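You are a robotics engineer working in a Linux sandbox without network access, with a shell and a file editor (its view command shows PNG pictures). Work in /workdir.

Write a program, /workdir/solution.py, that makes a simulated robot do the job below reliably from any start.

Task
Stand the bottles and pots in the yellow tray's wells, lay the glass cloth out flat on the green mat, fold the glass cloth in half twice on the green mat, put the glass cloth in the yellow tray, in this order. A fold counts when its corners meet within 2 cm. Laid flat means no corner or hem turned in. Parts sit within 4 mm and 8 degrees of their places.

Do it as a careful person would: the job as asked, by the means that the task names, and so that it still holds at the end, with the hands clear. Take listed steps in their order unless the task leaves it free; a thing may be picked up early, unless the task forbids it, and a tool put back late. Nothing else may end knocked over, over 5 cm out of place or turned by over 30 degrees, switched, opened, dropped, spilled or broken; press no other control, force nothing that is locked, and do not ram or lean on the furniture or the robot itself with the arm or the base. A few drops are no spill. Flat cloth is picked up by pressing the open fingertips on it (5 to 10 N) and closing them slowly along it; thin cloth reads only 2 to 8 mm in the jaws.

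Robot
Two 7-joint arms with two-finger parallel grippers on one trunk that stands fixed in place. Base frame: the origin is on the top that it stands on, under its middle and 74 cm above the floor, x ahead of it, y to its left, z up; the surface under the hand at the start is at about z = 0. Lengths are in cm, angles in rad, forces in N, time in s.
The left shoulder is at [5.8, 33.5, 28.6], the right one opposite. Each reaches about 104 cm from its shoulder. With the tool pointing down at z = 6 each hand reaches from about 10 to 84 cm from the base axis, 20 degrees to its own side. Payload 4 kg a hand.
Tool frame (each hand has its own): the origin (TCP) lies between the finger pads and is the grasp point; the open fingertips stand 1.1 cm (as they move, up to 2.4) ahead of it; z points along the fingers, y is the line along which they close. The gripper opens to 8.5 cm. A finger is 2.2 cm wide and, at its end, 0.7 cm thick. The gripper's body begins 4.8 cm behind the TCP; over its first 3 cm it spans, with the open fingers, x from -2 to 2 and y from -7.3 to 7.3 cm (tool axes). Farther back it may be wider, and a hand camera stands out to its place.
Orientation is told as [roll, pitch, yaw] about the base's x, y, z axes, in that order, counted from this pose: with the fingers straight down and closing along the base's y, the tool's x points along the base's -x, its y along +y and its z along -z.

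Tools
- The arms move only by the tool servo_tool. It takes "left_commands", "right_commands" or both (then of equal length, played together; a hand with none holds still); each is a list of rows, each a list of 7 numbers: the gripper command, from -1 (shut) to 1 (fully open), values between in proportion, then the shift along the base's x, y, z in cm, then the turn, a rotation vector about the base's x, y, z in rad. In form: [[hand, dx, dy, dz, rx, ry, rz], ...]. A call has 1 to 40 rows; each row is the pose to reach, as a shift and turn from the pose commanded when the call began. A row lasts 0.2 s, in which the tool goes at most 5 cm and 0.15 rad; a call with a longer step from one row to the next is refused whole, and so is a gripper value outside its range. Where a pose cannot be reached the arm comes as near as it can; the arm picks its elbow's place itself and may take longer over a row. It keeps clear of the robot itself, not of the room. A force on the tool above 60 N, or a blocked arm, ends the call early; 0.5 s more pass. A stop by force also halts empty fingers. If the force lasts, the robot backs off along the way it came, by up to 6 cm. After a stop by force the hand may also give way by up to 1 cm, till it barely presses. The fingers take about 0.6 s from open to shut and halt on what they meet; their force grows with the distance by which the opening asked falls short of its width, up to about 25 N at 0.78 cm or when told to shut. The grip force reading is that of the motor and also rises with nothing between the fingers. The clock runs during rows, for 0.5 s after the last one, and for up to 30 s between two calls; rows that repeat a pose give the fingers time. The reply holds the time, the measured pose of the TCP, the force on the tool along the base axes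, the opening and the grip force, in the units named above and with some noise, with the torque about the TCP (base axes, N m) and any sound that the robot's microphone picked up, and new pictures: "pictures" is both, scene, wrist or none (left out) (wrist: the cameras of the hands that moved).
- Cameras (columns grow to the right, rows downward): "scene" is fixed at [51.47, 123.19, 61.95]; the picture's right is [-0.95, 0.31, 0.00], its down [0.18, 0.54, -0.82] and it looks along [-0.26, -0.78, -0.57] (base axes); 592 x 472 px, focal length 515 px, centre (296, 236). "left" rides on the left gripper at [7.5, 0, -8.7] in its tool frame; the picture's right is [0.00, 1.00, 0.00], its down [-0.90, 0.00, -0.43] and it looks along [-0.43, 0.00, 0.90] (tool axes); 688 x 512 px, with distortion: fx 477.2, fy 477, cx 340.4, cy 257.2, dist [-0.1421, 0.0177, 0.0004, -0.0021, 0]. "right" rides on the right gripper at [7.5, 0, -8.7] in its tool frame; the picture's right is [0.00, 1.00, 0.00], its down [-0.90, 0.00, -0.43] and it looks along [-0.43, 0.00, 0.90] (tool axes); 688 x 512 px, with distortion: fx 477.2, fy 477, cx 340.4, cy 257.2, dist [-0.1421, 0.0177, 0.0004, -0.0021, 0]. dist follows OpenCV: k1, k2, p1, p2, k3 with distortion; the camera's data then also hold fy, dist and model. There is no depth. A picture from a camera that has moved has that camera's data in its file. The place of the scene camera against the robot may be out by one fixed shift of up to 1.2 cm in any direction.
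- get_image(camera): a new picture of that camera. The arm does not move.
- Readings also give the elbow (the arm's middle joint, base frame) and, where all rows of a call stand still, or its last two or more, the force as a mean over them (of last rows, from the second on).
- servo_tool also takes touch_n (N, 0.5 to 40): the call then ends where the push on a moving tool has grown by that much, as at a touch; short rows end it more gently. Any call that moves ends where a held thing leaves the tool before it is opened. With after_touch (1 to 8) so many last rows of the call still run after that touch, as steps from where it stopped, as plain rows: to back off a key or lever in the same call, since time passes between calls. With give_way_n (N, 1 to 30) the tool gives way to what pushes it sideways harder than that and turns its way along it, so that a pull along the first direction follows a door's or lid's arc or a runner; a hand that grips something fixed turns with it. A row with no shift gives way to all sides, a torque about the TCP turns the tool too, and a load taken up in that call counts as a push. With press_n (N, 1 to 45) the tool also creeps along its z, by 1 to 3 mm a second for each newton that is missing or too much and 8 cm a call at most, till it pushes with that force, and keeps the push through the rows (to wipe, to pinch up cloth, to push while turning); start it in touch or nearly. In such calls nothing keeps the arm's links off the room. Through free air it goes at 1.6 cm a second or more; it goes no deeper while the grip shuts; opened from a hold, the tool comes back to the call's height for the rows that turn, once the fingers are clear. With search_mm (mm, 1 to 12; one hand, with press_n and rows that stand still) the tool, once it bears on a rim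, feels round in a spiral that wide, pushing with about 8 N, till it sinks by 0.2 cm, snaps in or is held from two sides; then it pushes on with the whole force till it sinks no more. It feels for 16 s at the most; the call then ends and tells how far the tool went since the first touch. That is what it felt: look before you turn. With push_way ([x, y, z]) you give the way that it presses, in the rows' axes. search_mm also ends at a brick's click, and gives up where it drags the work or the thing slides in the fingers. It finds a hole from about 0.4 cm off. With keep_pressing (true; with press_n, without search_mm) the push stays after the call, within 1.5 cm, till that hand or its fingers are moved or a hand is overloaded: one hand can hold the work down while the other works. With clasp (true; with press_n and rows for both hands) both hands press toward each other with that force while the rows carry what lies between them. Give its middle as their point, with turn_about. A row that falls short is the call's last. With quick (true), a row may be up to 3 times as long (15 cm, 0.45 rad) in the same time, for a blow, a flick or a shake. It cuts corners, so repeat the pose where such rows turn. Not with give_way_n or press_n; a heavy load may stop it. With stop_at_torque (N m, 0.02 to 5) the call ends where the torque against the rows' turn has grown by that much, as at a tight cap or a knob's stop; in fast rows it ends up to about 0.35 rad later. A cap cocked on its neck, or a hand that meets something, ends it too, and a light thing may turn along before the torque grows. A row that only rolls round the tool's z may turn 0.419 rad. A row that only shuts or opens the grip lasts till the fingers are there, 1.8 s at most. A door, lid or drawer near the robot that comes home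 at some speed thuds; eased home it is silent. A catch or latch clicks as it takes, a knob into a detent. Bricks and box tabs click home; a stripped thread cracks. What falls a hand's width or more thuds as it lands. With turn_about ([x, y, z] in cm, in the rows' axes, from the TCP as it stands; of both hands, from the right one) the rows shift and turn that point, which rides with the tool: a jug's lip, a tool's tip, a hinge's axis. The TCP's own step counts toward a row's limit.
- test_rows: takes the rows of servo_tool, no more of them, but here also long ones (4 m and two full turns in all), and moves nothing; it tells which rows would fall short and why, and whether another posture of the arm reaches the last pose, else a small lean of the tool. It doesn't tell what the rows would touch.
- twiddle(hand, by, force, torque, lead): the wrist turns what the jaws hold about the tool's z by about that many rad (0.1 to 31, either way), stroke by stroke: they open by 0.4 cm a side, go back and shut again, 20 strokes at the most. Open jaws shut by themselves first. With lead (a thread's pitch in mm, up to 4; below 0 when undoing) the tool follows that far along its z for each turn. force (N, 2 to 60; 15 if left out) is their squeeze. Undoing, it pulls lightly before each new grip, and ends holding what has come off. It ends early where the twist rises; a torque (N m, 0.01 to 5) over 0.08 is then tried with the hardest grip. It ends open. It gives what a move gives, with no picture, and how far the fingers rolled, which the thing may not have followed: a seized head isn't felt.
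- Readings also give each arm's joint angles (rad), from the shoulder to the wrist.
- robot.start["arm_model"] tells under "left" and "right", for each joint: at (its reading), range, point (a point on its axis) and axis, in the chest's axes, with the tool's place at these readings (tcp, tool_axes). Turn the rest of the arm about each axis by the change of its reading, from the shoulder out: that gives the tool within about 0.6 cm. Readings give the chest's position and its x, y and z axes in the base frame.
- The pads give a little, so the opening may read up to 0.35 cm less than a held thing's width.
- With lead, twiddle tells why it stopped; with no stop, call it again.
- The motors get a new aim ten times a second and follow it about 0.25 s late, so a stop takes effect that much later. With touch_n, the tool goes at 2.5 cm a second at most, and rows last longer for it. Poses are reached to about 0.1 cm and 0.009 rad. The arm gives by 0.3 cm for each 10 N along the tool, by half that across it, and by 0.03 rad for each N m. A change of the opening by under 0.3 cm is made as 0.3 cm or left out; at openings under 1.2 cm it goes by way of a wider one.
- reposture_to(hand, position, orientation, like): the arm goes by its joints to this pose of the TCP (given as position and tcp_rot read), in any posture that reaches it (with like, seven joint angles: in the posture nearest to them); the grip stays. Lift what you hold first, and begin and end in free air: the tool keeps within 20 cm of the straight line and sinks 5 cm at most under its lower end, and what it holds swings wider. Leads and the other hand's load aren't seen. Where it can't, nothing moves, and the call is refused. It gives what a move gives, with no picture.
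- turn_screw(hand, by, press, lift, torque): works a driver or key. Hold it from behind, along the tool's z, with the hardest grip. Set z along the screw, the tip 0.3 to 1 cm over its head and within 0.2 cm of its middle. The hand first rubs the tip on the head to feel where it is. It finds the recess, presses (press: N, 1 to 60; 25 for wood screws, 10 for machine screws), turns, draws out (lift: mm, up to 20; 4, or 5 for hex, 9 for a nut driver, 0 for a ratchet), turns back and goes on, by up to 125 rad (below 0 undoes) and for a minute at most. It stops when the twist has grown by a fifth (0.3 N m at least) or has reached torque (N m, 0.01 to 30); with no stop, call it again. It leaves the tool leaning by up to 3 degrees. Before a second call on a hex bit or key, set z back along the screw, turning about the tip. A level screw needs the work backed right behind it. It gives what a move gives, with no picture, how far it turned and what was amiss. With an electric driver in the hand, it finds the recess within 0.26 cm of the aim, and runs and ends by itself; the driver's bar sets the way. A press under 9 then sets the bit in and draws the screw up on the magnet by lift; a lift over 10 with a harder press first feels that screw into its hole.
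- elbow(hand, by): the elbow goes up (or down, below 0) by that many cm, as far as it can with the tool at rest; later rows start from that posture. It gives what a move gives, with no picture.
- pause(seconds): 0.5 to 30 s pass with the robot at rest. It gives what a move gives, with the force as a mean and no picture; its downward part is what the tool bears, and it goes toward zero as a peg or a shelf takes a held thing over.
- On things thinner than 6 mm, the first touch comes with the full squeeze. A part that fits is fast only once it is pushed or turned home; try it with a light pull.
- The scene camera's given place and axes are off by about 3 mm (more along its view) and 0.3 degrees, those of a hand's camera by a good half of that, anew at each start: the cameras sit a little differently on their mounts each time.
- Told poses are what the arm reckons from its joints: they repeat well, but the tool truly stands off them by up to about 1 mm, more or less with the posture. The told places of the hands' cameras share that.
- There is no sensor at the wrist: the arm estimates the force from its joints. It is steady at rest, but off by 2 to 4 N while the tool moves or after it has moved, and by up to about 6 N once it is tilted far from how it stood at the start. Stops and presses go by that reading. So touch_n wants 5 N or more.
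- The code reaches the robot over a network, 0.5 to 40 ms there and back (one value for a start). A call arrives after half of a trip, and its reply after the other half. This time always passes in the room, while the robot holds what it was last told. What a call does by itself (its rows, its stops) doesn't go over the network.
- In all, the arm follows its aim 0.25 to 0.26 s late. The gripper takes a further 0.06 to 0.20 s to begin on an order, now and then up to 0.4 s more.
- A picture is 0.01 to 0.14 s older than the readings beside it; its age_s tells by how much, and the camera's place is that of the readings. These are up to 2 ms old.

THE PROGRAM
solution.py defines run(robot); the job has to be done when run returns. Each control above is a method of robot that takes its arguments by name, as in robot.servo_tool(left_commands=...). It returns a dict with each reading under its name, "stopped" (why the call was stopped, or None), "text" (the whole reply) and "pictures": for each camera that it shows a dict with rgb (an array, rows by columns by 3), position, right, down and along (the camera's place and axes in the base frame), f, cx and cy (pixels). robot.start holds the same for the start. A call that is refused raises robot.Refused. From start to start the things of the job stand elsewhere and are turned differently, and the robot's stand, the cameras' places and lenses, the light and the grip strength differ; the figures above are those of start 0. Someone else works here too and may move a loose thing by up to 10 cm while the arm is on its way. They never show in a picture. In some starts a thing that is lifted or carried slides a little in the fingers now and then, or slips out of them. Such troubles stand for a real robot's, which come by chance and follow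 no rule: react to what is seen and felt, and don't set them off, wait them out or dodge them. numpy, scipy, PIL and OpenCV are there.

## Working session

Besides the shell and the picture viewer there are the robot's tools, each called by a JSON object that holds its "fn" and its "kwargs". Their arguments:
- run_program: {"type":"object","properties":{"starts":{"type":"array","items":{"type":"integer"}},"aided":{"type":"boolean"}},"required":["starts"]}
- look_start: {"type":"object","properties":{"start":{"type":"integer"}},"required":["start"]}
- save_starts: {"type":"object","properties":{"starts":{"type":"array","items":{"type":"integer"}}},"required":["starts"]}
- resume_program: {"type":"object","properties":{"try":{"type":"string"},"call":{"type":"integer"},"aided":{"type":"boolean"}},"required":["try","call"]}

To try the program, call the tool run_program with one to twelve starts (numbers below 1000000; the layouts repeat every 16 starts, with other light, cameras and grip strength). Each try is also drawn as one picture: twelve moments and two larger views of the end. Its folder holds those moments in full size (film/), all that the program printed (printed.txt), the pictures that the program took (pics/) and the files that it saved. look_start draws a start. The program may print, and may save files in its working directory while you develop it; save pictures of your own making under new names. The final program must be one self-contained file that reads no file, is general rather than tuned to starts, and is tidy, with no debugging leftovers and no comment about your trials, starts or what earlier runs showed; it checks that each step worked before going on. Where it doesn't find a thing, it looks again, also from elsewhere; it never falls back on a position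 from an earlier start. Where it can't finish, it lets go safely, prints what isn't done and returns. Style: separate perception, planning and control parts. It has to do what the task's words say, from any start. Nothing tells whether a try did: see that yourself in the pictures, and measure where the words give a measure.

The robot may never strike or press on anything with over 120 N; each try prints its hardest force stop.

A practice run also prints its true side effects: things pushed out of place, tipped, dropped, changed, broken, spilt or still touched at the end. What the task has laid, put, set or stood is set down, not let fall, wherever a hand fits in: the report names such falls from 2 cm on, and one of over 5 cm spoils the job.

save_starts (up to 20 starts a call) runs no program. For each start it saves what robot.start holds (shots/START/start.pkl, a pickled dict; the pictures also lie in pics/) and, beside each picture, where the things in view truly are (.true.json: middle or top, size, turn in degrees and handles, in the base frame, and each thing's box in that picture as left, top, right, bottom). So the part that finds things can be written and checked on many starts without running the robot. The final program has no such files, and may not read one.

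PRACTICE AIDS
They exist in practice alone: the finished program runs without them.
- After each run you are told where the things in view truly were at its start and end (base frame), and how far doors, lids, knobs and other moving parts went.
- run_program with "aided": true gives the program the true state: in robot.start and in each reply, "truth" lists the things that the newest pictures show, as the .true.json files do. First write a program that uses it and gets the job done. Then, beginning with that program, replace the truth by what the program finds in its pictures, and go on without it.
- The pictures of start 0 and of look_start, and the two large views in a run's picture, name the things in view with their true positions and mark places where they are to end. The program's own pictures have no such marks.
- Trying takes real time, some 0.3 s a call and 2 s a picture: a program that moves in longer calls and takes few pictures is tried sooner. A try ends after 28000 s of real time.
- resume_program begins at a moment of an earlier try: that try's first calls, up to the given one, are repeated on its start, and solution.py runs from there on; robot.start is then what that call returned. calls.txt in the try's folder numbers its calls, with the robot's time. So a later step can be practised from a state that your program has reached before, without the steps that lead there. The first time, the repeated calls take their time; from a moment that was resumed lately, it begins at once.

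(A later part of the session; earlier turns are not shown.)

```bash
cd /workdir; cat src/50_cloth_planning*
```

```text
# ======================================================================================
# Planning: the cloth
# ======================================================================================

RELEASE_OPENING = 2.4
OVER_EDGE = True
SMOOTHING = 2.0   # how far the open fingers stroke outward over a pinched edge
IRONING = 8.0     # how far the fingers open when they stroke over a corner
OVERHANG = 2.7    # how far the cloth stands over the bench's edge to be taken by its faces
JAW_GAP = 7.0     # the opening with which the fingers go round it there
AJAR = 1.6        # and the one with which they draw back from it
LEANS = (0.0, -0.25, 0.25, -0.45, 0.45, -0.6, 0.6)

# A place on the cloth's outline, and the direction into the cloth there.
Edge = namedtuple('Edge', 'xy inward is_tip')
# A pinch: the middle of the open jaws, the direction along which they close, their opening, and how
# far the hand goes that way meanwhile. The edge is the one that the pinch is measured from, if any.
Grip = namedtuple('Grip', 'xy closing opening slide edge')
# The way of a frame that rides with the held cloth, as rows of x, y, z and turn. The frame heads to
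# the side on which the cloth lies when it is let go.
Course = namedtuple('Course', 'source steps')
# One hand's part in a move: its pinch, how it holds for it, and the poses that follow.
Part = namedtuple('Part', 'grip hold poses')


def edge_grips(edge, opening=4.4, margin=1.1, slews=(0.0, 0.35, -0.35, 0.75, -0.75)):
    """Pinches that gather the edge against an inner finger that stays where it is, the best first.
    The outer finger starts that margin inside the edge."""
    closings = [direction(heading(edge.inward) + slew) for slew in slews]
    return [Grip(edge.xy + margin * edge.inward + opening / 2 * closing, closing, opening, opening / 2, edge) for closing in closings]


def root_of(grip):
    return grip.xy + grip.slide * grip.closing


def pose_over(spot, axes, opening, floor):
    """The tool's pose with its fingertips at the spot, or so much higher that they clear the floor."""
    overhang = FINGER_HALF_WIDTH * abs(axes[2, 0]) + (opening / 2 + FINGER_END) * abs(axes[2, 1])
    return at(spot, max(spot[2], floor + overhang)) - fingertip_reach(opening) * axes[:, 2], axes


def pinching_pose(room, grip, hold):
    return pose_over(at(grip.xy), hand_axes(hold.yaw, hold.lean), grip.opening, room.surface(grip.xy))


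def can_press(room, hand, grip, hold, spare=0.2):
    pose = pinching_pose(room, grip, hold)
    approach = between(at_safe_height(backed(pose, 8)), backed(pose, 8), 6.0) + [backed(pose, 4), pose]
    return room.arms[hand].posture(raised(pose, -0.7)) is not None and room.can_follow(hand, approach) \
        and min(room.hand_clearance(backed(pose, by), grip.opening) for by in (0, 8)) > spare


def pinch_holds(room, hand, grips):
    """The workable pinches, each with its cost and the most upright hold for it."""
    for rank, grip in enumerate(grips):
        for yaw in heading(grip.closing) + np.array([1, -1]) * np.pi / 2:
            if abs(wrist_twist(room.arms[hand], grip.xy, yaw)) < 2.85:
                lean = next((lean for lean in LEANS if can_press(room, hand, grip, Hold(yaw, lean))), None)
                if lean is not None:
                    yield 2 * abs(lean) + 0.3 * rank, grip, Hold(yaw, lean)


def make_course(source, keys):
    keys = np.array(keys, float)
    legs = [np.linspace(a, b, 2 + int(max(norm(b[:3] - a[:3]) / 4, abs(b[3] - a[3]) / 0.2)))[1:] for a, b in zip(keys, keys[1:])]
    return Course(source, np.vstack([keys[:1]] + legs))


def fingertip_track(course, grip):
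    """Where the shut fingertips go (x, y, z) for the pinched cloth to follow a course."""
    held = course.source.to_local(root_of(grip))
    return np.array([at(Frame(step[:2], course.source.yaw + step[3]).to_base(held), step[2]) for step in course.steps])


def suited_tilt(arm, spot):
    """The tilt of the fingers, as a level vector, with which an arm best reaches a spot."""
    reach = spot[:2] - arm.base
    return unit(reach) * np.clip((np.hypot(norm(reach), spot[2] + 4) - 42) / 55, -0.6, 0.6)


def final_tilts(room, hand, grip, hold, course):
    """The tilts that a hand may end with, and their costs. An edge is let go with both fingertips on
    the bench; a crease best from fingers that point at the cloth, so that it lies down flat."""
    end, turned = fingertip_track(course, grip)[-1], course.steps[-1, 3]
    if grip.edge is None:
        body = direction(course.source.yaw + turned)
        tilts = [(0.5 - parting + 0.5 * abs(aside), parting * body + aside * left_of(body))
                 for parting in (0.5, 0.25, 0.0) for aside in (0.0, 0.3, -0.3)]
        return sorted(tilts, key=lambda tilt: tilt[0])
    closing = direction(heading(grip.closing) + turned)
    smoothed = grip._replace(xy=end[:2] - (grip.slide + SMOOTHING * (end[2] < 1)) * closing)
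    lean = next((lean for lean in LEANS if can_press(room, hand, smoothed, Hold(hold.yaw + turned, lean), -0.2)), None)
    return [] if lean is None else [(abs(lean), -lean * direction(hold.yaw + turned))]


def carrying_poses(arm, grip, hold, course, final_tilt):
    """Poses along a course. The hand turns with the cloth, and tilts the way that suits its reach."""
    gone = np.r_[0, np.cumsum(norm(np.diff(course.steps[:, :3], axis=0)))]
    poses = []
    for spot, turned, way in zip(fingertip_track(course, grip), course.steps[:, 3], gone):
        tilt = -hold.lean * direction(hold.yaw + turned)
        tilt += (suited_tilt(arm, spot) - tilt) * min(1.0, way / 15)
        tilt += (final_tilt - tilt) * max(0.0, 1 - (gone[-1] - way) / 13)
        axes = turn(at(-left_of(tilt)), norm(tilt)) @ hand_axes(hold.yaw + turned)
        poses.append(pose_over(spot, axes, 0.0 if grip.edge else RELEASE_OPENING, course.steps[-1, 2]))
    return poses[1:]


def hand_ways(room, hand, grips, course):
    """A hand's first few workable parts along a course, each with its cost and its postures."""
    arm, found = room.arms[hand], []
    for cost, grip, hold in pinch_holds(room, hand, grips):
        start = arm.posture(pinching_pose(room, grip, hold))
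        for extra, tilt in final_tilts(room, hand, grip, hold, course) if start is not None else ():
            poses = carrying_poses(arm, grip, hold, course, tilt)
            postures = room.postures_along(hand, poses + [backed(poses[-1], 5)], start)
            if postures and all(room.hand_clearance(pose, RELEASE_OPENING) > 0.2 for pose in poses[::-2]):
                found.append((cost + extra, Part(grip, hold, poses), [start] + postures))
                break
        if len(found) == 4:
            break
    return found


def plan_parts(room, grips, course):
    """The cheapest parts for the hands that keep the arms apart: {hand: part} or None."""
    ways = []
    for hand in grips:
        ways.append(hand_ways(room, hand, grips[hand], course))
        if not ways[-1]:
            return None
    for choice in sorted(product(*ways), key=lambda choice: sum(way[0] for way in choice)):
        if len(choice) == 1 or all(room.arms_apart(dict(zip(grips, postures)), 4.0) > 0.5
                                   for postures in list(zip(*(way[2] for way in choice)))[::2]):
            return {hand: way[1] for hand, way in zip(grips, choice)}
    return None


# A way to take the cloth up: the possible pinches for one hand or two, a frame that heads from
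# there into the cloth, and the length that will hang from the fingers.
Pickup = namedtuple('Pickup', 'name grips source drop')


def trailed_descent(room, goal, drop):
    """The hanging hem touches down gently and trails, so that it cannot tuck under. As with all
    descents, each step is the way still to go and the height."""
    return [(drop + 9, drop + 3), (drop + 8, drop + 1.5), (drop, drop - 1.5), (drop - 4, drop - 4.5), (3, 3.5)]


def descent_over_bench_edge(room, goal, drop):
    """The cloth is let down in front of the bench and drawn in over its edge, which strokes it flat."""
    edge, low = room.bench_edge - goal.origin[0], max(5.5, drop - 12)
    return [(edge + 4, drop + 4), (edge + 4, low), (edge - 2, low - 0.5), (4, 4)]


def lay_course(room, pickup, goal, descent):
    """Lifts the cloth till it hangs free, and draws it down so that the pickup's frame ends at the goal."""
    source, drop = pickup.source, pickup.drop
    swing, ahead, steps = wrap(goal.yaw - source.yaw), direction(goal.yaw), descent(room, goal, drop)
    peeled, hung, high = source.origin + 0.3 * drop * unit(room.cloth.centre - source.origin), goal.origin + steps[0][0] * ahead, steps[0][1]
    lift = [(*peeled, 0.7 * drop, 0.1 * swing), (*(0.7 * peeled + 0.3 * hung), high, 0.3 * swing)]
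    if pickup.name == 'crease':
        lift, landing = [(*source.origin, high, 0)], [(0, MAT_TOP + 0.6)]
    else:
        landing = [(0, 2.4), (SMOOTHING - 0.5, MAT_TOP + 0.4)]
    return make_course(source, [(*source.origin, 0, 0), (*source.origin, 3, 0)] + lift
                       + [(*(goal.origin + way * ahead), z, swing) for way, z in steps + landing])


def plan_lay(room, pickup, goals, descent):
    """The easiest way to lay the cloth at one of the goals: ({hand: part}, goal) or None."""
    options = []
    for hands, (rank, goal) in product((HANDS, HANDS[::-1]), enumerate(goals)):
        course = lay_course(room, pickup, goal, descent)
        tracks = {hand: fingertip_track(course, grips[0]) for hand, grips in zip(hands, pickup.grips)}
        reach = np.array([norm(track[:, :2] - room.arms[hand].base) for hand, track in tracks.items()])
        crossed = len(tracks) == 2 and (tracks['left'] - tracks['right'])[:, 1].min() < -8
        if reach.max() < 83 and np.all(reach > 12 + 0.3 * course.steps[:, 2]) and not crossed:
            options.append((abs(course.steps[-1, 3]) + np.abs(reach - 45).max() / 15 + 0.3 * rank, hands, course, goal))
    for _, hands, course, goal in sorted(options, key=lambda option: option[0])[:6]:
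        parts = plan_parts(room, dict(zip(hands, pickup.grips)), course)
        if parts:
            return parts, goal
    return None


# --- Spreading -------------------------------------------------------------------------

def flat_places(room):
    """Places for the middle of the cloth's back hem on the mat, clear of the left arm's column."""
    base, play = room.arms['left'].base, (MAT_SIDE - CLOTH_SIDE) / 2 - 0.5
    x = np.clip(room.mat.origin[0] + MAT_SIDE / 2 - CLOTH_SIDE - 0.5, base[0] + 5.5, base[0] + 8.5)
    y = np.clip((base[1] + room.mat.origin[1]) / 2 + 1, room.mat.origin[1] - play, room.mat.origin[1] + play)
    return [Frame(np.array([x + ahead, y + aside]), 0.0) for ahead, aside in ((0, 0), (0, -1.5), (0, 1.5), (1.5, 0), (1.5, -2), (1.5, 2))]


def work_places(room, length, width):
    """Where a cloth of that size can be drawn out on the free bench, within reach of both hands."""
    x, y = room.bench_edge - 17, room.mat.origin[1]
    places = [Frame(np.array([x, y + aside]), np.pi / 2) for aside in (-46, -38)] \
        + [Frame(np.array([x, y + aside + length]), -np.pi / 2) for aside in (-40, -32)]
    if length < CLOTH_SIDE + 4:
        y += max(width, CLOTH_SIDE) / 2 - 47
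        places = [Frame(np.array([max(x + 12 - length, 12), y]), 0.0), Frame(np.array([x + 15, y]), np.pi)] + places
    return places


def tip_edge(tip):
    return Edge(tip.xy, tip.inward, True)


def hem_pickups(cloth):
    """Two places on one straight hem that begins at a corner, the widest pair first."""
    found = []
    for tip in cloth.corners:
        for along, length in tip.hems:
            inward = left_of(along) * np.sign(left_of(along) @ tip.inward)
            far = [other for other in cloth.tips if abs(norm(other.xy - tip.xy) - CLOTH_SIDE + 0.5) < 2.0
                   and unit(other.xy - tip.xy) @ along > 0.97 and abs(other.angle - np.pi / 2) < 0.45]
            if far and length > 8:
                second, worth = tip_edge(far[0]), CLOTH_SIDE + 3 * far[0].square + 0.05 * length
            elif length > 13:
                worth = min(length, CLOTH_SIDE) - 2
                second = Edge(cloth.nearest(tip.xy + worth * along), unit(inward - 0.6 * along), False)
            else:
                continue
            along = unit(second.xy - tip.xy)
            source = Frame(tip.xy + CLOTH_SIDE / 2 * along, heading(left_of(along) * np.sign(left_of(along) @ inward)))
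            drop = np.hypot(CLOTH_SIDE, CLOTH_SIDE - min(worth, CLOTH_SIDE)) - 2.5
            grips = edge_grips(tip_edge(tip)), edge_grips(second)
            found.append((worth, Pickup('hem' if worth > 22 else 'part of a hem', grips, source, drop)))
    return [pickup for _, pickup in sorted(found, key=lambda item: -item[0])]


def far_pickups(cloth):
    """The two ends of a cloth that is drawn out long, one of them taken a little to the side so
    that the corners which hang between them do not come to cover each other."""
    found = []
    for near, far in product(cloth.tips, repeat=2):
        if norm(far.xy - near.xy) > 0.85 * CLOTH_SIDE:
            for along, length in far.hems:
                inward = left_of(along) * np.sign(left_of(along) @ far.inward)
                second = Edge(cloth.nearest(far.xy + np.clip(length - 1.5, 3, 7) * along), inward, False)
                across = left_of(unit(second.xy - near.xy))
                source = Frame((near.xy + second.xy) / 2, heading(across * np.sign(across @ inward)))
                worth = norm(far.xy - near.xy) + 3 * near.square + min(length, 9)
                found.append((worth, Pickup('ends', (edge_grips(tip_edge(near)), edge_grips(second)), source, 0.85 * CLOTH_SIDE)))
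    return [pickup for _, pickup in sorted(found, key=lambda item: -item[0])]


def tip_pickups(cloth):
    """Single tips, the likeliest corners first."""
    tips = sorted(cloth.tips, key=lambda tip: abs(tip.angle - 1.5) - 2 * tip.square - 0.1 * norm(tip.xy - cloth.centre))
    return [Pickup('tip', (edge_grips(tip_edge(tip)),), Frame(tip.xy, heading(tip.inward)), np.sqrt(2) * CLOTH_SIDE - 4)
            for tip in tips]


def plan_spreading(room, pickups):
    """A lay from the first pickup that allows one; a whole hem goes on the mat if it can."""
    options = [(pickup, flat_places(room), descent_over_bench_edge if OVER_EDGE else trailed_descent) for pickup in pickups if pickup.name == pickups[0].name == 'hem']
    options += [(pickup, work_places(room, pickup.drop, norm(pickup.grips[0][0].xy - pickup.grips[-1][0].xy)), trailed_descent)
                for pickup in pickups]
    return next(filter(None, (plan_lay(room, *option) for option in options)), None)


def plan_ironing(room, cloth, corner):
    """A stroke from inside out over a bunched corner, with the inner finger holding the cloth down."""
    inward = unit(cloth.centre - corner)
    edge = Edge(cloth.nearest(corner), inward, False)
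    grips = [Grip(corner + 6.0 * inward, direction(heading(inward) + slew), 1.3, 0.0, edge) for slew in (0.0, 0.3, -0.3)]
    options = [(*option, hand) for hand in HANDS for option in pinch_holds(room, hand, grips)]
    for _, grip, hold, hand in sorted(options, key=lambda option: option[0]):
        if can_press(room, hand, grip._replace(xy=grip.xy - (IRONING - grip.opening) / 2 * grip.closing, opening=IRONING), hold):
            return {hand: Part(grip, hold, [])}
    return None


# --- Folding and stowing -----------------------------------------------------------------

def crease_pickup(middle, across, opening, offsets):
    """Pinches on the line that halves the cloth. Lifted there, its halves hang side by side."""
    grips = [[Grip(middle + offset * left_of(across), across, opening, 0.0, None)] for offset in offsets]
    return Pickup('crease', grips, Frame(middle, heading(across)), (CLOTH_SIDE - opening) / 2)


def plan_first_fold(room, shape):
    """Both hands lift the line across the cloth's middle, and draw it in from the bench's front."""
    pickup = crease_pickup(shape.frame.origin, shape.frame.axes[0], 4.0, np.array([-1, 1]) * (CLOTH_SIDE / 2 - 2.2))
    x, y = room.mat.origin[0] + MAT_SIDE / 2 - pickup.drop - 1.8, flat_places(room)[0].origin[1]
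    goals = [Frame(np.array([x, y + aside]), 0.0) for aside in (0, 2, 4) if y + aside < room.mat.origin[1] + 4.5]
    return plan_lay(room, pickup, goals, descent_over_bench_edge)


def edge_place(room, shape):
    """The place at which a folded cloth stands with one end over the bench's edge."""
    return np.array([room.bench_edge + OVERHANG - shape.size.max() / 2, 0.6 * room.arms['left'].base[1] + 0.4 * room.mat.origin[1] - 2])


def lies_over_edge(room, shape):
    return np.abs(shape.corners[1:3, 0] - room.bench_edge - OVERHANG).max() < 0.55 \
        and shape.size[0] > shape.size[1] - 3 and abs(shape.frame.origin[1] - edge_place(room, shape)[1]) < 2


def slide_course(room, shape, goal, turned):
    """The cloth's way along the bench, on which no corner goes farther over the edge than it has to."""
    start, steps = shape.frame, []
    limits = np.array([shape.corners[:, 0].max(), room.bench_edge + OVERHANG + 0.5])
    for share in np.linspace(0, 1, 3 + min(32, int(max(norm(goal - start.origin), abs(turned) / 0.06)))):
        frame = Frame(start.origin + share * (goal - start.origin), start.yaw + share * turned)
        beyond = frame.to_base(shape.size * SQUARE)[:, 0].max() - max(limits @ (1 - share, share), limits[1])
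        steps.append((frame.origin[0] - max(0.0, beyond), frame.origin[1], MAT_TOP, share * turned))
    return Course(start, np.array(steps))


def plan_slide(room, shape, goal):
    """Open fingertips that press on the cloth slide it to the goal, and turn it to lie lengthwise."""
    crosswise = shape.size[1] > shape.size[0] + 3
    turns = sorted(-shape.frame.yaw + np.array([1, -1] if crosswise else [0]) * np.pi / 2, key=abs)
    closings = shape.frame.yaw + (np.pi / 2 if crosswise or shape.size[0] < 20 else 0) + np.array([0, 0.8, -0.8, 1.57])
    for lean, hand, turned, closing, side in product(LEANS, HANDS, turns, closings, (1, -1)):
        grip, hold = Grip(shape.frame.origin, direction(closing), 7.0, 0.0, None), Hold(closing + side * np.pi / 2, lean)
        if abs(wrist_twist(room.arms[hand], grip.xy, hold.yaw + turned / 2)) < 2.8 - abs(turned) / 2 and can_press(room, hand, grip, hold):
            poses = [pose_over(step[:3], hand_axes(hold.yaw + step[3], lean), grip.opening, MAT_TOP)
                     for step in slide_course(room, shape, goal, turned).steps]
            tested = [raised(pose, -0.7) for pose in poses[::3]] + [backed(poses[-1], 5)]
            if room.can_follow(hand, tested) and all(room.hand_clearance(pose, grip.opening) > 0.2 for pose in tested):
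                return {hand: Part(grip, hold, poses)}
    return None


# A hand's way with cloth that it takes by its faces, one finger under the part that stands over
# the bench's edge: the poses with open jaws before, with shut jaws, and with the jaws ajar after,
# and the posture from which the arm can go through them all.
Reach = namedtuple('Reach', 'approach carry retreat posture', defaults=[None])


def pose_under(spot, axes, opening):
    """The tool's pose with the tip of its lower finger at the spot."""
    return spot - fingertip_reach(opening) * axes[:, 2] + opening / 2 * np.sign(axes[2, 1]) * axes[:, 1], axes


def first_workable(room, hand, reaches):
    for reach in reaches:
        backward = through(reach.approach + reach.carry + reach.retreat)[::-1]
        postures = room.postures_along(hand, backward, room.arms[hand].posture(backward[0]))
        if postures and all(room.hand_clearance(pose, AJAR) > 0 for pose in reach.carry + reach.retreat):
            return reach._replace(posture=postures[-1])
    return None


def page_turn(room, shape, side, slope, camera):
    """A hand takes the strip's front corner on that side, and turns it over onto the back corner."""
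    frame, (length, width) = shape.frame, shape.size
    outward, aside = side * frame.axes[1], side * (width / 2 - 2.8)
    half = (room.bench_edge + 1.7 - frame.to_base((0, aside))[0]) / frame.axes[0, 0]

    def place(share):
        angle = np.pi * share
        axes = reaching_axes(heading(-outward) - side * (0.05 + 0.15 * np.cos(angle)), slope, camera) @ turn(UP, side * angle)
        # The turned half spreads a little as it settles, so it is let go just short of its place.
        local = half * np.cos(angle) + 0.7 * share, aside + 0.35 * side * share ** 4
        return at(frame.to_base(local), 0.35 * length * abs(np.sin(angle)) ** (1 + share / 2) + 0.5 + 0.8 * share), axes

    (start, first), (end, last) = place(0), place(1)
    under = pose_under(start + at(1.3 * outward, -4.0), first, JAW_GAP)
    approach = [at_safe_height(shifted(under, 5 * outward)), shifted(under, 5 * outward), under, pose_under(start, first, JAW_GAP)]
    carry = [pose_under(*place(share), 0.0) for share in np.linspace(0, 1, 15)]
    retreat = [pose_under(end + at(way * outward, z), last, AJAR) for way, z in ((0, 0.1), (1, 0.3), (4.5, 0.5), (7, 6))]
    return Reach(approach, carry, retreat)


def plan_second_fold(room, shape):
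    """Both hands take the strip's end from its two sides, and turn it over like a page."""
    reaches = {hand: first_workable(room, hand, (page_turn(room, shape, side, *way) for way in product((0.6, 0.7, 0.8), (-1, 1))))
               for hand, side in zip(HANDS, (1, -1))}
    return reaches if all(reaches.values()) else None


def drag_to_tray(room, shape, camera, slope):
    """The hand takes the packet's front edge, turns the packet toward the tray and draws it in over the
    rim. It keeps low all the way, for the layers of a hanging packet would slip."""
    centre, yaw = shape.frame.origin, shape.frame.yaw
    held = (room.bench_edge + 0.8 - centre[0]) / np.cos(yaw)
    recess = room.tray.to_base(RECESS_AT)
    way = room.tray.axes[1] * np.sign(room.tray.axes[1] @ (recess - centre))
    rim, end = recess - (RECESS_SIDE / 2 + 0.5) * way, recess + (held + 0.3) * way
    swing = heading(rim - 11 * way - centre)
    keys = [(centre + held * direction(yaw), 0.6, yaw, 0.8)] \
        + [(centre + held * direction(angle), 2.5, angle, 0.9) for angle in np.linspace(yaw, swing, 7)] \
        + [(rim - 11 * way, 2.8, (swing + heading(way)) / 2, 1.0), (rim - 4 * way, 5.0, heading(way), 1.1),
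           (rim + 4 * way, 5.2, heading(way), slope - 0.1), (end - 3 * way, 3.7, heading(way), slope), (end, 1.3, heading(way), slope)]
    carry = [pose_under(at(xy, z), reaching_axes(angle + np.pi, steep, camera), 0.0) for xy, z, angle, steep in keys]
    under = pose_under(at(keys[0][0], -3.0), carry[0][1], JAW_GAP)
    outside = shifted(under, 4.5 * direction(yaw))
    approach = [(at(under[0], SAFE_HEIGHT), reaching_axes(yaw + np.pi, 1.3, camera)), raised(outside, 5), outside, under,
                raised(under, 3.6)]
    return Reach(approach, carry, [raised(shifted(carry[-1], on * way), z) for on, z in ((0, 0.4), (1.3, 2.0), (2, 7))])


def plan_stow(room, shape):
    reach = first_workable(room, 'left', (drag_to_tray(room, shape, camera, slope) for slope, camera in product((1.2, 1.3, 1.4, 1.5), (1, -1))))
    return reach and {'left': reach}
```

```bash
cd /workdir; cat src/35_cloth_perception* src/80_job_cloth* src/90_run*
```

```text
Tip = namedtuple('Tip', 'xy inward angle square hems')
Rectangle = namedtuple('Rectangle', 'frame size corners misfit blunt')


class Cloth:
    """The cloth's outline from above, anticlockwise, with its tips. A square tip is a true corner;
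    its hems are the two straight edges that leave it, as (direction, length)."""

    STEP = 0.2

    def __init__(self, border, free):
        lengths = np.r_[0, np.cumsum(norm(np.diff(border, axis=0, append=border[:1])))]
        where = np.searchsorted(lengths, np.arange(0, lengths[-1], self.STEP / 4), 'right') - 1
        points, self.sure = gaussian_filter1d(border[where], 3, axis=0, mode='wrap')[::4], free[where[::4]]
        if cross2(points, np.roll(points, -1, 0)).sum() < 0:
            points, self.sure = points[::-1], self.sure[::-1]
        wedges = cross2(points, np.roll(points, -1, 0))
        self.points, self.area = points, wedges.sum() / 2
        self.centre = wedges @ (points + np.roll(points, -1, 0)) / (6 * self.area)
        ahead, behind = (np.roll(points, round(k / self.STEP), 0) - points for k in (-2.5, 2.5))
        angles = np.arctan2(cross2(ahead, behind), (ahead * behind).sum(1)) % (2 * np.pi)
        self.tips = [self.tip_at(i) for i in np.flatnonzero(angles < 2.45)
                     if angles[i] <= angles[self.stretch(i, -2, 2)].min() and self.sure[self.stretch(i, -2.5, 2.5)].all()]
        self.corners = [tip for tip in self.tips if tip.square]

    def stretch(self, i, start, end):
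        step = 1 if end > start else -1
        return (i + np.arange(round(start / self.STEP), round(end / self.STEP) + step, step)) % len(self.points)

    def tip_at(self, i):
        (p, d, bent_ahead), (q, e, bent_behind) = (fit_line(self.points[self.stretch(i, 0.6 * s, 4.5 * s)]) for s in (1, -1))
        apex, angle = lines_meet(p, d, q, e), np.arctan2(cross2(d, e), d @ e) % (2 * np.pi)
        blunt = norm(self.points[self.stretch(i, -1, 1)] - apex).min()
        square = abs(angle - np.pi / 2) < 0.22 and blunt < 0.55 and max(bent_ahead, bent_behind) < 0.22
        hems = []
        for s, along in ((1, d), (-1, e)):
            edge = self.points[self.stretch(i, s, s * CLOTH_SIDE)] - apex
            astray = np.r_[np.abs(cross2(edge, along)) > 0.4 + 0.08 * np.abs(edge @ along), True]
            hems.append((along, 1 + self.STEP * np.argmax(astray)))
        return Tip(apex if square else self.points[i], unit(d + e), angle, square, hems)

    def as_rectangle(self, bench_edge):
        """The rectangle that fits the outline best: its frame, its sizes, and the outline's distance from it
        at worst and at each corner. Where it stands a little over the bench's edge, it has its usual depth."""
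        points = self.points[self.sure]
        centre, size, degrees = cv2.minAreaRect(self.points.astype(np.float32))
        quarters = round(degrees / 90)
        size = np.roll(size, quarters)
        cut_off = np.mean(self.points[:, 0] > bench_edge - 0.9) > 0.05
        depth = next((depth for depth in FOLDED_SIZES[1] if cut_off and -1 < depth - size[0] < 7), size[0])

        def misfit(v):
            return np.r_[box_distance(Frame(v[:2], v[2]).to_local(points), v[3:] / 2), cut_off * 3 * (v[3] - depth)]

        guess = [centre[0] + (depth - size[0]) / 2, centre[1], np.radians(degrees - 90 * quarters), depth, size[1]]
        fit = least_squares(misfit, guess, loss='soft_l1', f_scale=0.2)
        frame, size = Frame(fit.x[:2], fit.x[2]), fit.x[3:]
        corners = frame.to_base(size * SQUARE)
        blunt = [self.distance(np.minimum(corner, [bench_edge - 0.3, np.inf])) for corner in corners]
        return Rectangle(frame, size, corners, np.abs(fit.fun[:-1]).max(), np.array(blunt))

    def nearest(self, xy):
        return self.points[np.argmin(norm(self.points - xy))]

    def facing(self, way, least):
        """The clearly seen points at which the outline faces that way."""
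        along = np.roll(self.points, -3, 0) - np.roll(self.points, 3, 0)
        return self.points[self.sure & (cross2(way, along) > least * norm(along))]

    def locate(self, edge, within):
        """Where this outline has an edge that was seen before, or None."""
        found = [tip.xy for tip in self.tips if edge.is_tip and norm(tip.xy - edge.xy) < within and tip.inward @ edge.inward > 0.7] \
            or [xy for xy in self.facing(-edge.inward, 0.3) if norm(xy - edge.xy) < within]
        return min(found, key=lambda xy: norm(xy - edge.xy), default=None)

    def lies_like(self, earlier):
        """Whether the clearly seen part of this outline keeps to an earlier one."""
        return self.sure.sum() < 20 or np.median([abs(earlier.distance(xy)) for xy in self.points[self.sure][::3]]) < 0.8

    def distance(self, xy):
        """Below zero inside the outline."""
        return -cv2.pointPolygonTest(self.points.astype(np.float32), (float(xy[0]), float(xy[1])), True)


def cloth_patch(colour, seen, grid):
    """The largest pale patch, with the blue stripe that crosses it."""
    redder, bluer, brighter = np.moveaxis(colour, -1, 0)
    pale = seen & (redder > 0.16) & (redder < 0.5) & (woodiness(colour) < 0.45) & (brighter > -0.7)
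    core = largest_patch(cv2.morphologyEx(pale.astype(np.uint8), cv2.MORPH_OPEN, grid.disc(0.6)))
    if not core.any():
        return core
    light = np.median(brighter[core > 0])
    stripe = seen & (bluer > 0.22) & (redder <= 0.2) & (brighter > light - 0.45)
    broad = cv2.morphologyEx(pale.astype(np.uint8), cv2.MORPH_OPEN, grid.disc(0.4))
    stripe &= cv2.morphologyEx(broad, cv2.MORPH_CLOSE, grid.disc(0.8)) > 0
    body = largest_patch(cv2.morphologyEx(broad | stripe, cv2.MORPH_CLOSE, grid.disc(0.3)))
    fringe = (cv2.dilate(body.astype(np.uint8), grid.disc(0.6)) > 0) & pale & (brighter > light - 0.35)
    return largest_patch(cv2.morphologyEx((body | fringe).astype(np.uint8), cv2.MORPH_OPEN, grid.disc(0.1))) > 0


def find_cloth(view, cloth_ground, centre, reach=45.0):
    """The cloth as the picture shows it on the part of the bench where it can lie, or None."""
    grid = Grid.around(centre, reach, 0.1)
    colour, seen = view.top_map(grid, MAT_TOP + 0.1)
    seen &= cloth_ground(grid.xy)
    patch = cloth_patch(colour, seen, grid)
    if patch.sum() * grid.step ** 2 < min(60, 0.1 * reach ** 2):
        return None
    return Cloth(*border_of(patch, seen, grid))

# ======================================================================================
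# The job: the cloth
# ======================================================================================

class Folder:
    """Spreads, folds and stows the cloth."""

    def __init__(self, scout):
        self.scout, self.rig, self.room = scout, scout.rig, scout.room
        self.expected = None
        self.folds = 0        # how many folds the cloth should have by now
        self.best_area, self.stale = 0.0, 0
        self.ironed = []      # the corners that were stroked since the cloth was last laid

    def look_at_cloth(self):
        """The cloth's outline from a view centred on it."""
        room, guess = self.room, self.expected
        self.scout.park('right')
        if guess is None:
            guess = room.cloth.centre if room.cloth else room.mat.to_base((5, -35))
        for spot in [guess] + self.scout.search_spots(guess):
            for _ in range(3):
                view = self.scout.overview(np.minimum(spot - [6, 0], [room.bench_edge - 22, np.inf]), 58, 0.28)
                cloth = find_cloth(view, room.cloth_ground, spot)
                if cloth is None:
                    break
                room.cloth, self.expected = cloth, None
                if (cloth.sure | (cloth.points[:, 0] > room.bench_edge - 1.2)).mean() > 0.98 or norm(cloth.centre - spot) < 3:
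                    return cloth
                spot = cloth.centre
        raise Trouble('the cloth is not to be seen')

    def look_closely(self, hand, grip):
        """How far the hand's own camera shows the pinch's place from where it was planned."""
        cloth = find_cloth(self.rig.look(hand), self.room.cloth_ground, grip.xy, 12.0)
        if cloth is not None and grip.edge is None and cloth.distance(grip.xy) < 0 and cloth.lies_like(self.room.cloth):
            return np.zeros(2)
        xy = cloth and grip.edge and cloth.locate(grip.edge, 2.2)
        if xy is None:
            raise Trouble('the cloth is no longer where it lay')
        return xy - grip.edge.xy

    def reach_for(self, parts):
        """Brings the open fingertips to just over the cloth; gives each hand's shift from its plan."""
        rig = self.rig
        if 'left' not in parts:
            self.scout.park('left')
        down = {hand: pinching_pose(self.room, part.grip, part.hold) for hand, part in parts.items()}
        for hand in sorted(parts):
            rig.travel(hand, at_safe_height(backed(down[hand], 8)), None)
        rig.move({hand: [backed(pose, 8)] for hand, pose in down.items()}, opening=max(part.grip.opening for part in parts.values()))
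        shifts = {hand: self.look_closely(hand, part.grip) for hand, part in parts.items()}
        rig.move({hand: [raised(shifted(pose, shifts[hand]), 3.5)] for hand, pose in down.items()})
        rig.try_move({hand: [raised(shifted(pose, shifts[hand]), 0.5)] for hand, pose in down.items()}, speed=5, touch_n=8)
        return shifts

    def stroke(self, steps, closings, force):
        """Presses the fingertips down and takes them through steps of (opening, shift along the closing)."""
        rig = self.rig
        rig.send({hand: [(backed(shifted(rig.aim[hand], way * closing), min(0, fingertip_reach(opening) - fingertip_reach(steps[0][0]))), opening)
                         for opening, way in steps] for hand, closing in closings.items()}, press_n=force, push_way=[0, 0, -1])

    def pinch(self, parts):
        """Closes the pressed fingertips slowly along the cloth, so that a ridge rises between them.
        Tells whether each hand has it."""
        grip = next(iter(parts.values())).grip
        shares = np.r_[0, 0, np.linspace(0, 1, 1 + int(grip.opening / 0.45)), 1, 1, 1]
        self.stroke([((1 - s) * grip.opening, s * grip.slide) for s in shares], {hand: part.grip.closing for hand, part in parts.items()}, 8)
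        return min(map(self.rig.opening, parts)) > 0.08

    def unpinch(self, parts):
        """Opens the pressed fingertips, which draws the ridge flat again, and strokes an edge outward."""
        grip = next(iter(parts.values())).grip
        closings = {hand: self.rig.aim[hand][1][:2, 1] * np.sign(left_of(direction(part.hold.yaw)) @ part.grip.closing)
                    for hand, part in parts.items()}
        steps = [(s * grip.opening, -s * grip.slide) for s in np.r_[0, 0, np.linspace(0, 1, 1 + int(grip.opening / 0.65))]]
        self.stroke(steps + [(grip.opening, -grip.slide - s * SMOOTHING * (grip.slide > 0 and self.folds == 0)) for s in (0.25, 0.5, 0.75, 1, 1)], closings, 5)

    def iron(self, parts):
        """Strokes one fingertip out over a corner while the other holds the cloth."""
        self.reach_for(parts)
        (hand, part), = parts.items()
        openings = np.linspace(part.grip.opening, IRONING, 11)[[0, 0, *range(11), 10, 10]]
        self.stroke([(opening, (part.grip.opening - opening) / 2) for opening in openings], {hand: part.grip.closing}, 6)
        self.let_go([hand])

    def slide(self, parts):
        """Presses the open fingertips on the cloth, and slides it along the bench under them."""
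        if parts is None:
            raise Trouble('the hands find no way to slide the cloth')
        self.reach_for(parts)
        (hand, part), = parts.items()
        height, poses = self.rig.aim[hand][0][2], part.poses[:1] * 3 + part.poses + part.poses[-1:]
        self.expected = part.poses[-1][0][:2]
        self.rig.send({hand: [((at(position, height), axes), part.grip.opening) for position, axes in poses]}, press_n=8, push_way=[0, 0, -1])
        self.let_go([hand])

    def carry_from_edge(self, reaches):
        """Takes the cloth by its faces where it stands over the bench's edge, carries it and lets it go."""
        if reaches is None:
            raise Trouble('the hands find no way with the cloth')
        rig = self.rig
        for hand in sorted(reaches):
            rig.travel(hand, reaches[hand].approach[0], JAW_GAP, reaches[hand].posture)
        if rig.try_move({hand: reach.approach[1:] for hand, reach in reaches.items()}, speed=8, touch_n=20):
            rig.ease({hand: reach.carry[0] for hand, reach in reaches.items()}, 0.0)
        if not all(0.08 < rig.opening(hand) < 1.2 for hand in reaches):
            rig.ease({hand: reach.approach[-1] for hand, reach in reaches.items() if rig.asked[hand] < 1} or rig.aim, JAW_GAP)
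            rig.move({hand: reach.approach[-2::-1] for hand, reach in reaches.items()}, speed=8)
            raise Trouble('the cloth is not in the fingers')
        self.expected = np.mean([reach.carry[-1][0][:2] for reach in reaches.values()], axis=0)
        try:
            self.follow({hand: reach.carry[1:] for hand, reach in reaches.items()}, 9)
        except Trouble:
            self.let_go(list(reaches))
            raise
        rig.ease({hand: reach.retreat[0] for hand, reach in reaches.items()}, AJAR)
        rig.try_move({hand: reach.retreat[1:] for hand, reach in reaches.items()}, speed=5)

    def follow(self, paths, speed):
        """Moves the hands along their paths, and on to the end if the cloth slips from one of them."""
        rig = self.rig
        for _ in range(3):
            if rig.try_move(paths, speed):
                return
            done = np.argmin(sum(norm(np.array([pose[0] for pose in poses]) - rig.aim[hand][0]) for hand, poses in paths.items()))
            paths = {hand: poses[min(done + 1, len(poses) - 1):] for hand, poses in paths.items()}
        raise Trouble('the hands were held up with the cloth')

    def let_go(self, hands):
        rig = self.rig
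        if any(rig.asked[hand] < RELEASE_OPENING for hand in hands):
            rig.fingers(hands, [1.2, RELEASE_OPENING, RELEASE_OPENING])
        rig.try_move({hand: [backed(rig.aim[hand], 5)] for hand in hands}, speed=8)

    def perform(self, plan, speed):
        """Pinches the cloth, takes it along the planned way and lets it go."""
        if plan is None:
            raise Trouble('the hands find no way with the cloth')
        parts, goal = plan
        shifts = self.reach_for(parts)
        try:
            if not self.pinch(parts):
                self.unpinch(parts)
                raise Trouble('the cloth is not in the fingers')
            pressed = {hand: self.rig.aim[hand] for hand in parts}
            self.rig.try_move({hand: [raised(pose, 2)] for hand, pose in pressed.items()}, speed=5)
            if min(map(self.rig.opening, parts)) < 0.08 or self.rig.state['stopped']:
                self.rig.try_move({hand: [raised(pose, 0.4)] for hand, pose in pressed.items()}, speed=5, touch_n=8)
                self.unpinch(parts)
                raise Trouble('the cloth slid out of the fingers')
            self.expected = goal.to_base((CLOTH_SIDE / 3, 0))
            self.follow({hand: [shifted(pose, shifts[hand]) for pose in part.poses] for hand, part in parts.items()}, speed)
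            if all(part.grip.edge for part in parts.values()):
                self.unpinch(parts)
        finally:
            self.let_go(list(parts))

    def spread(self, cloth):
        self.stale = 0 if cloth.area > min(self.best_area + 20, 0.92 * CLOTH_SIDE ** 2) else self.stale + 1
        self.ironed = []
        self.best_area = max(self.best_area, cloth.area)
        pickups = hem_pickups(cloth)[:8] + far_pickups(cloth)[:3] + tip_pickups(cloth)
        if self.stale > 2:
            self.best_area, self.stale, pickups = 0.0, 0, tip_pickups(cloth)
        elif self.stale > 1:
            pickups = pickups[1:] + pickups[:1]
        self.perform(plan_spreading(self.room, pickups), 14)

    def folds_seen(self, shape):
        """How many good folds a shape shows, of those that were made: 0 for the flat cloth, or None."""
        for folds in range(self.folds + 1):
            excess = np.sort(shape.size) - FOLDED_SIZES[folds]
            if excess.min() > -1.0 and excess.max() < 0.9 and shape.misfit < 1.3 + 1.2 * (folds == 0) and shape.blunt.max() < 1.6 + 2.0 * (folds == 0):
                return folds
        return None

    def lies_on_mat(self, shape):
        mat = self.room.mat
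        unavoidable = max(0.0, mat.to_local(flat_places(self.room)[0].origin)[0] + CLOTH_SIDE - MAT_SIDE / 2)
        return box_distance(mat.to_local(shape.corners), MAT_SIDE / 2).max() < unavoidable + 2.0

    def lies_in_tray(self, shape):
        return box_distance(self.room.tray.to_local(shape.corners) - RECESS_AT, RECESS_SIDE / 2).max() < 0.3

    def advance(self):
        """Looks at the cloth and does the next thing that it needs. Tells whether it lies in the tray."""
        room, cloth = self.room, self.look_at_cloth()
        shape = cloth.as_rectangle(room.bench_edge)
        folds = self.folds_seen(shape)
        self.folds = folds or 0
        if folds == 2 and self.lies_in_tray(shape):
            return True
        if folds and not lies_over_edge(room, shape):
            self.slide(plan_slide(room, shape, edge_place(room, shape)))
        elif folds == 2:
            self.scout.find_the_tray()
            self.carry_from_edge(plan_stow(room, shape))
        elif folds == 1:
            self.folds = 2
            self.carry_from_edge(plan_second_fold(room, shape))
        elif folds == 0 and self.lies_on_mat(shape):
            bunched = [corner for corner, blunt in zip(shape.corners, shape.blunt)
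                       if blunt > 0.75 and sum(norm(corner - done) < 5 for done in self.ironed) < 1 + (blunt > 1.1)]
            parts = next(filter(None, (plan_ironing(room, cloth, corner) for corner in bunched)), None)
            if parts:
                self.ironed.append(next(iter(parts.values())).grip.edge.xy)
                self.iron(parts)
            elif shape.blunt.max() < 1.2 and shape.misfit < 1.2:
                self.folds = 1
                self.perform(plan_first_fold(room, shape), 9)
            else:
                self.spread(cloth)
        else:
            self.spread(cloth)
        return False


# ======================================================================================
# The job as a whole
# ======================================================================================

def persist(step, recover, tries):
    """Repeats a step till it tells that it is done."""
    for _ in range(tries):
        try:
            if step():
                return True
        except Trouble as trouble:
            print(f'{trouble}; looking again')
            try:
                recover()
            except Trouble as trouble:
                print(trouble)
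    return False


def run(robot):
    scout = Scout(Rig(robot))
    packer, folder = Packer(scout), Folder(scout)
    stages = [('finding the mat and the tray', scout.look_round, 4),
              ('standing the bottles and pots in their wells', packer.advance, 24),
              ('spreading, folding and stowing the cloth', folder.advance, 40)]
    for done, (_, step, tries) in enumerate(stages):
        if not persist(step, packer.recover, tries):
            print('not done:', '; '.join(stage[0] for stage in stages[done:]))
            return
    print('done')
```

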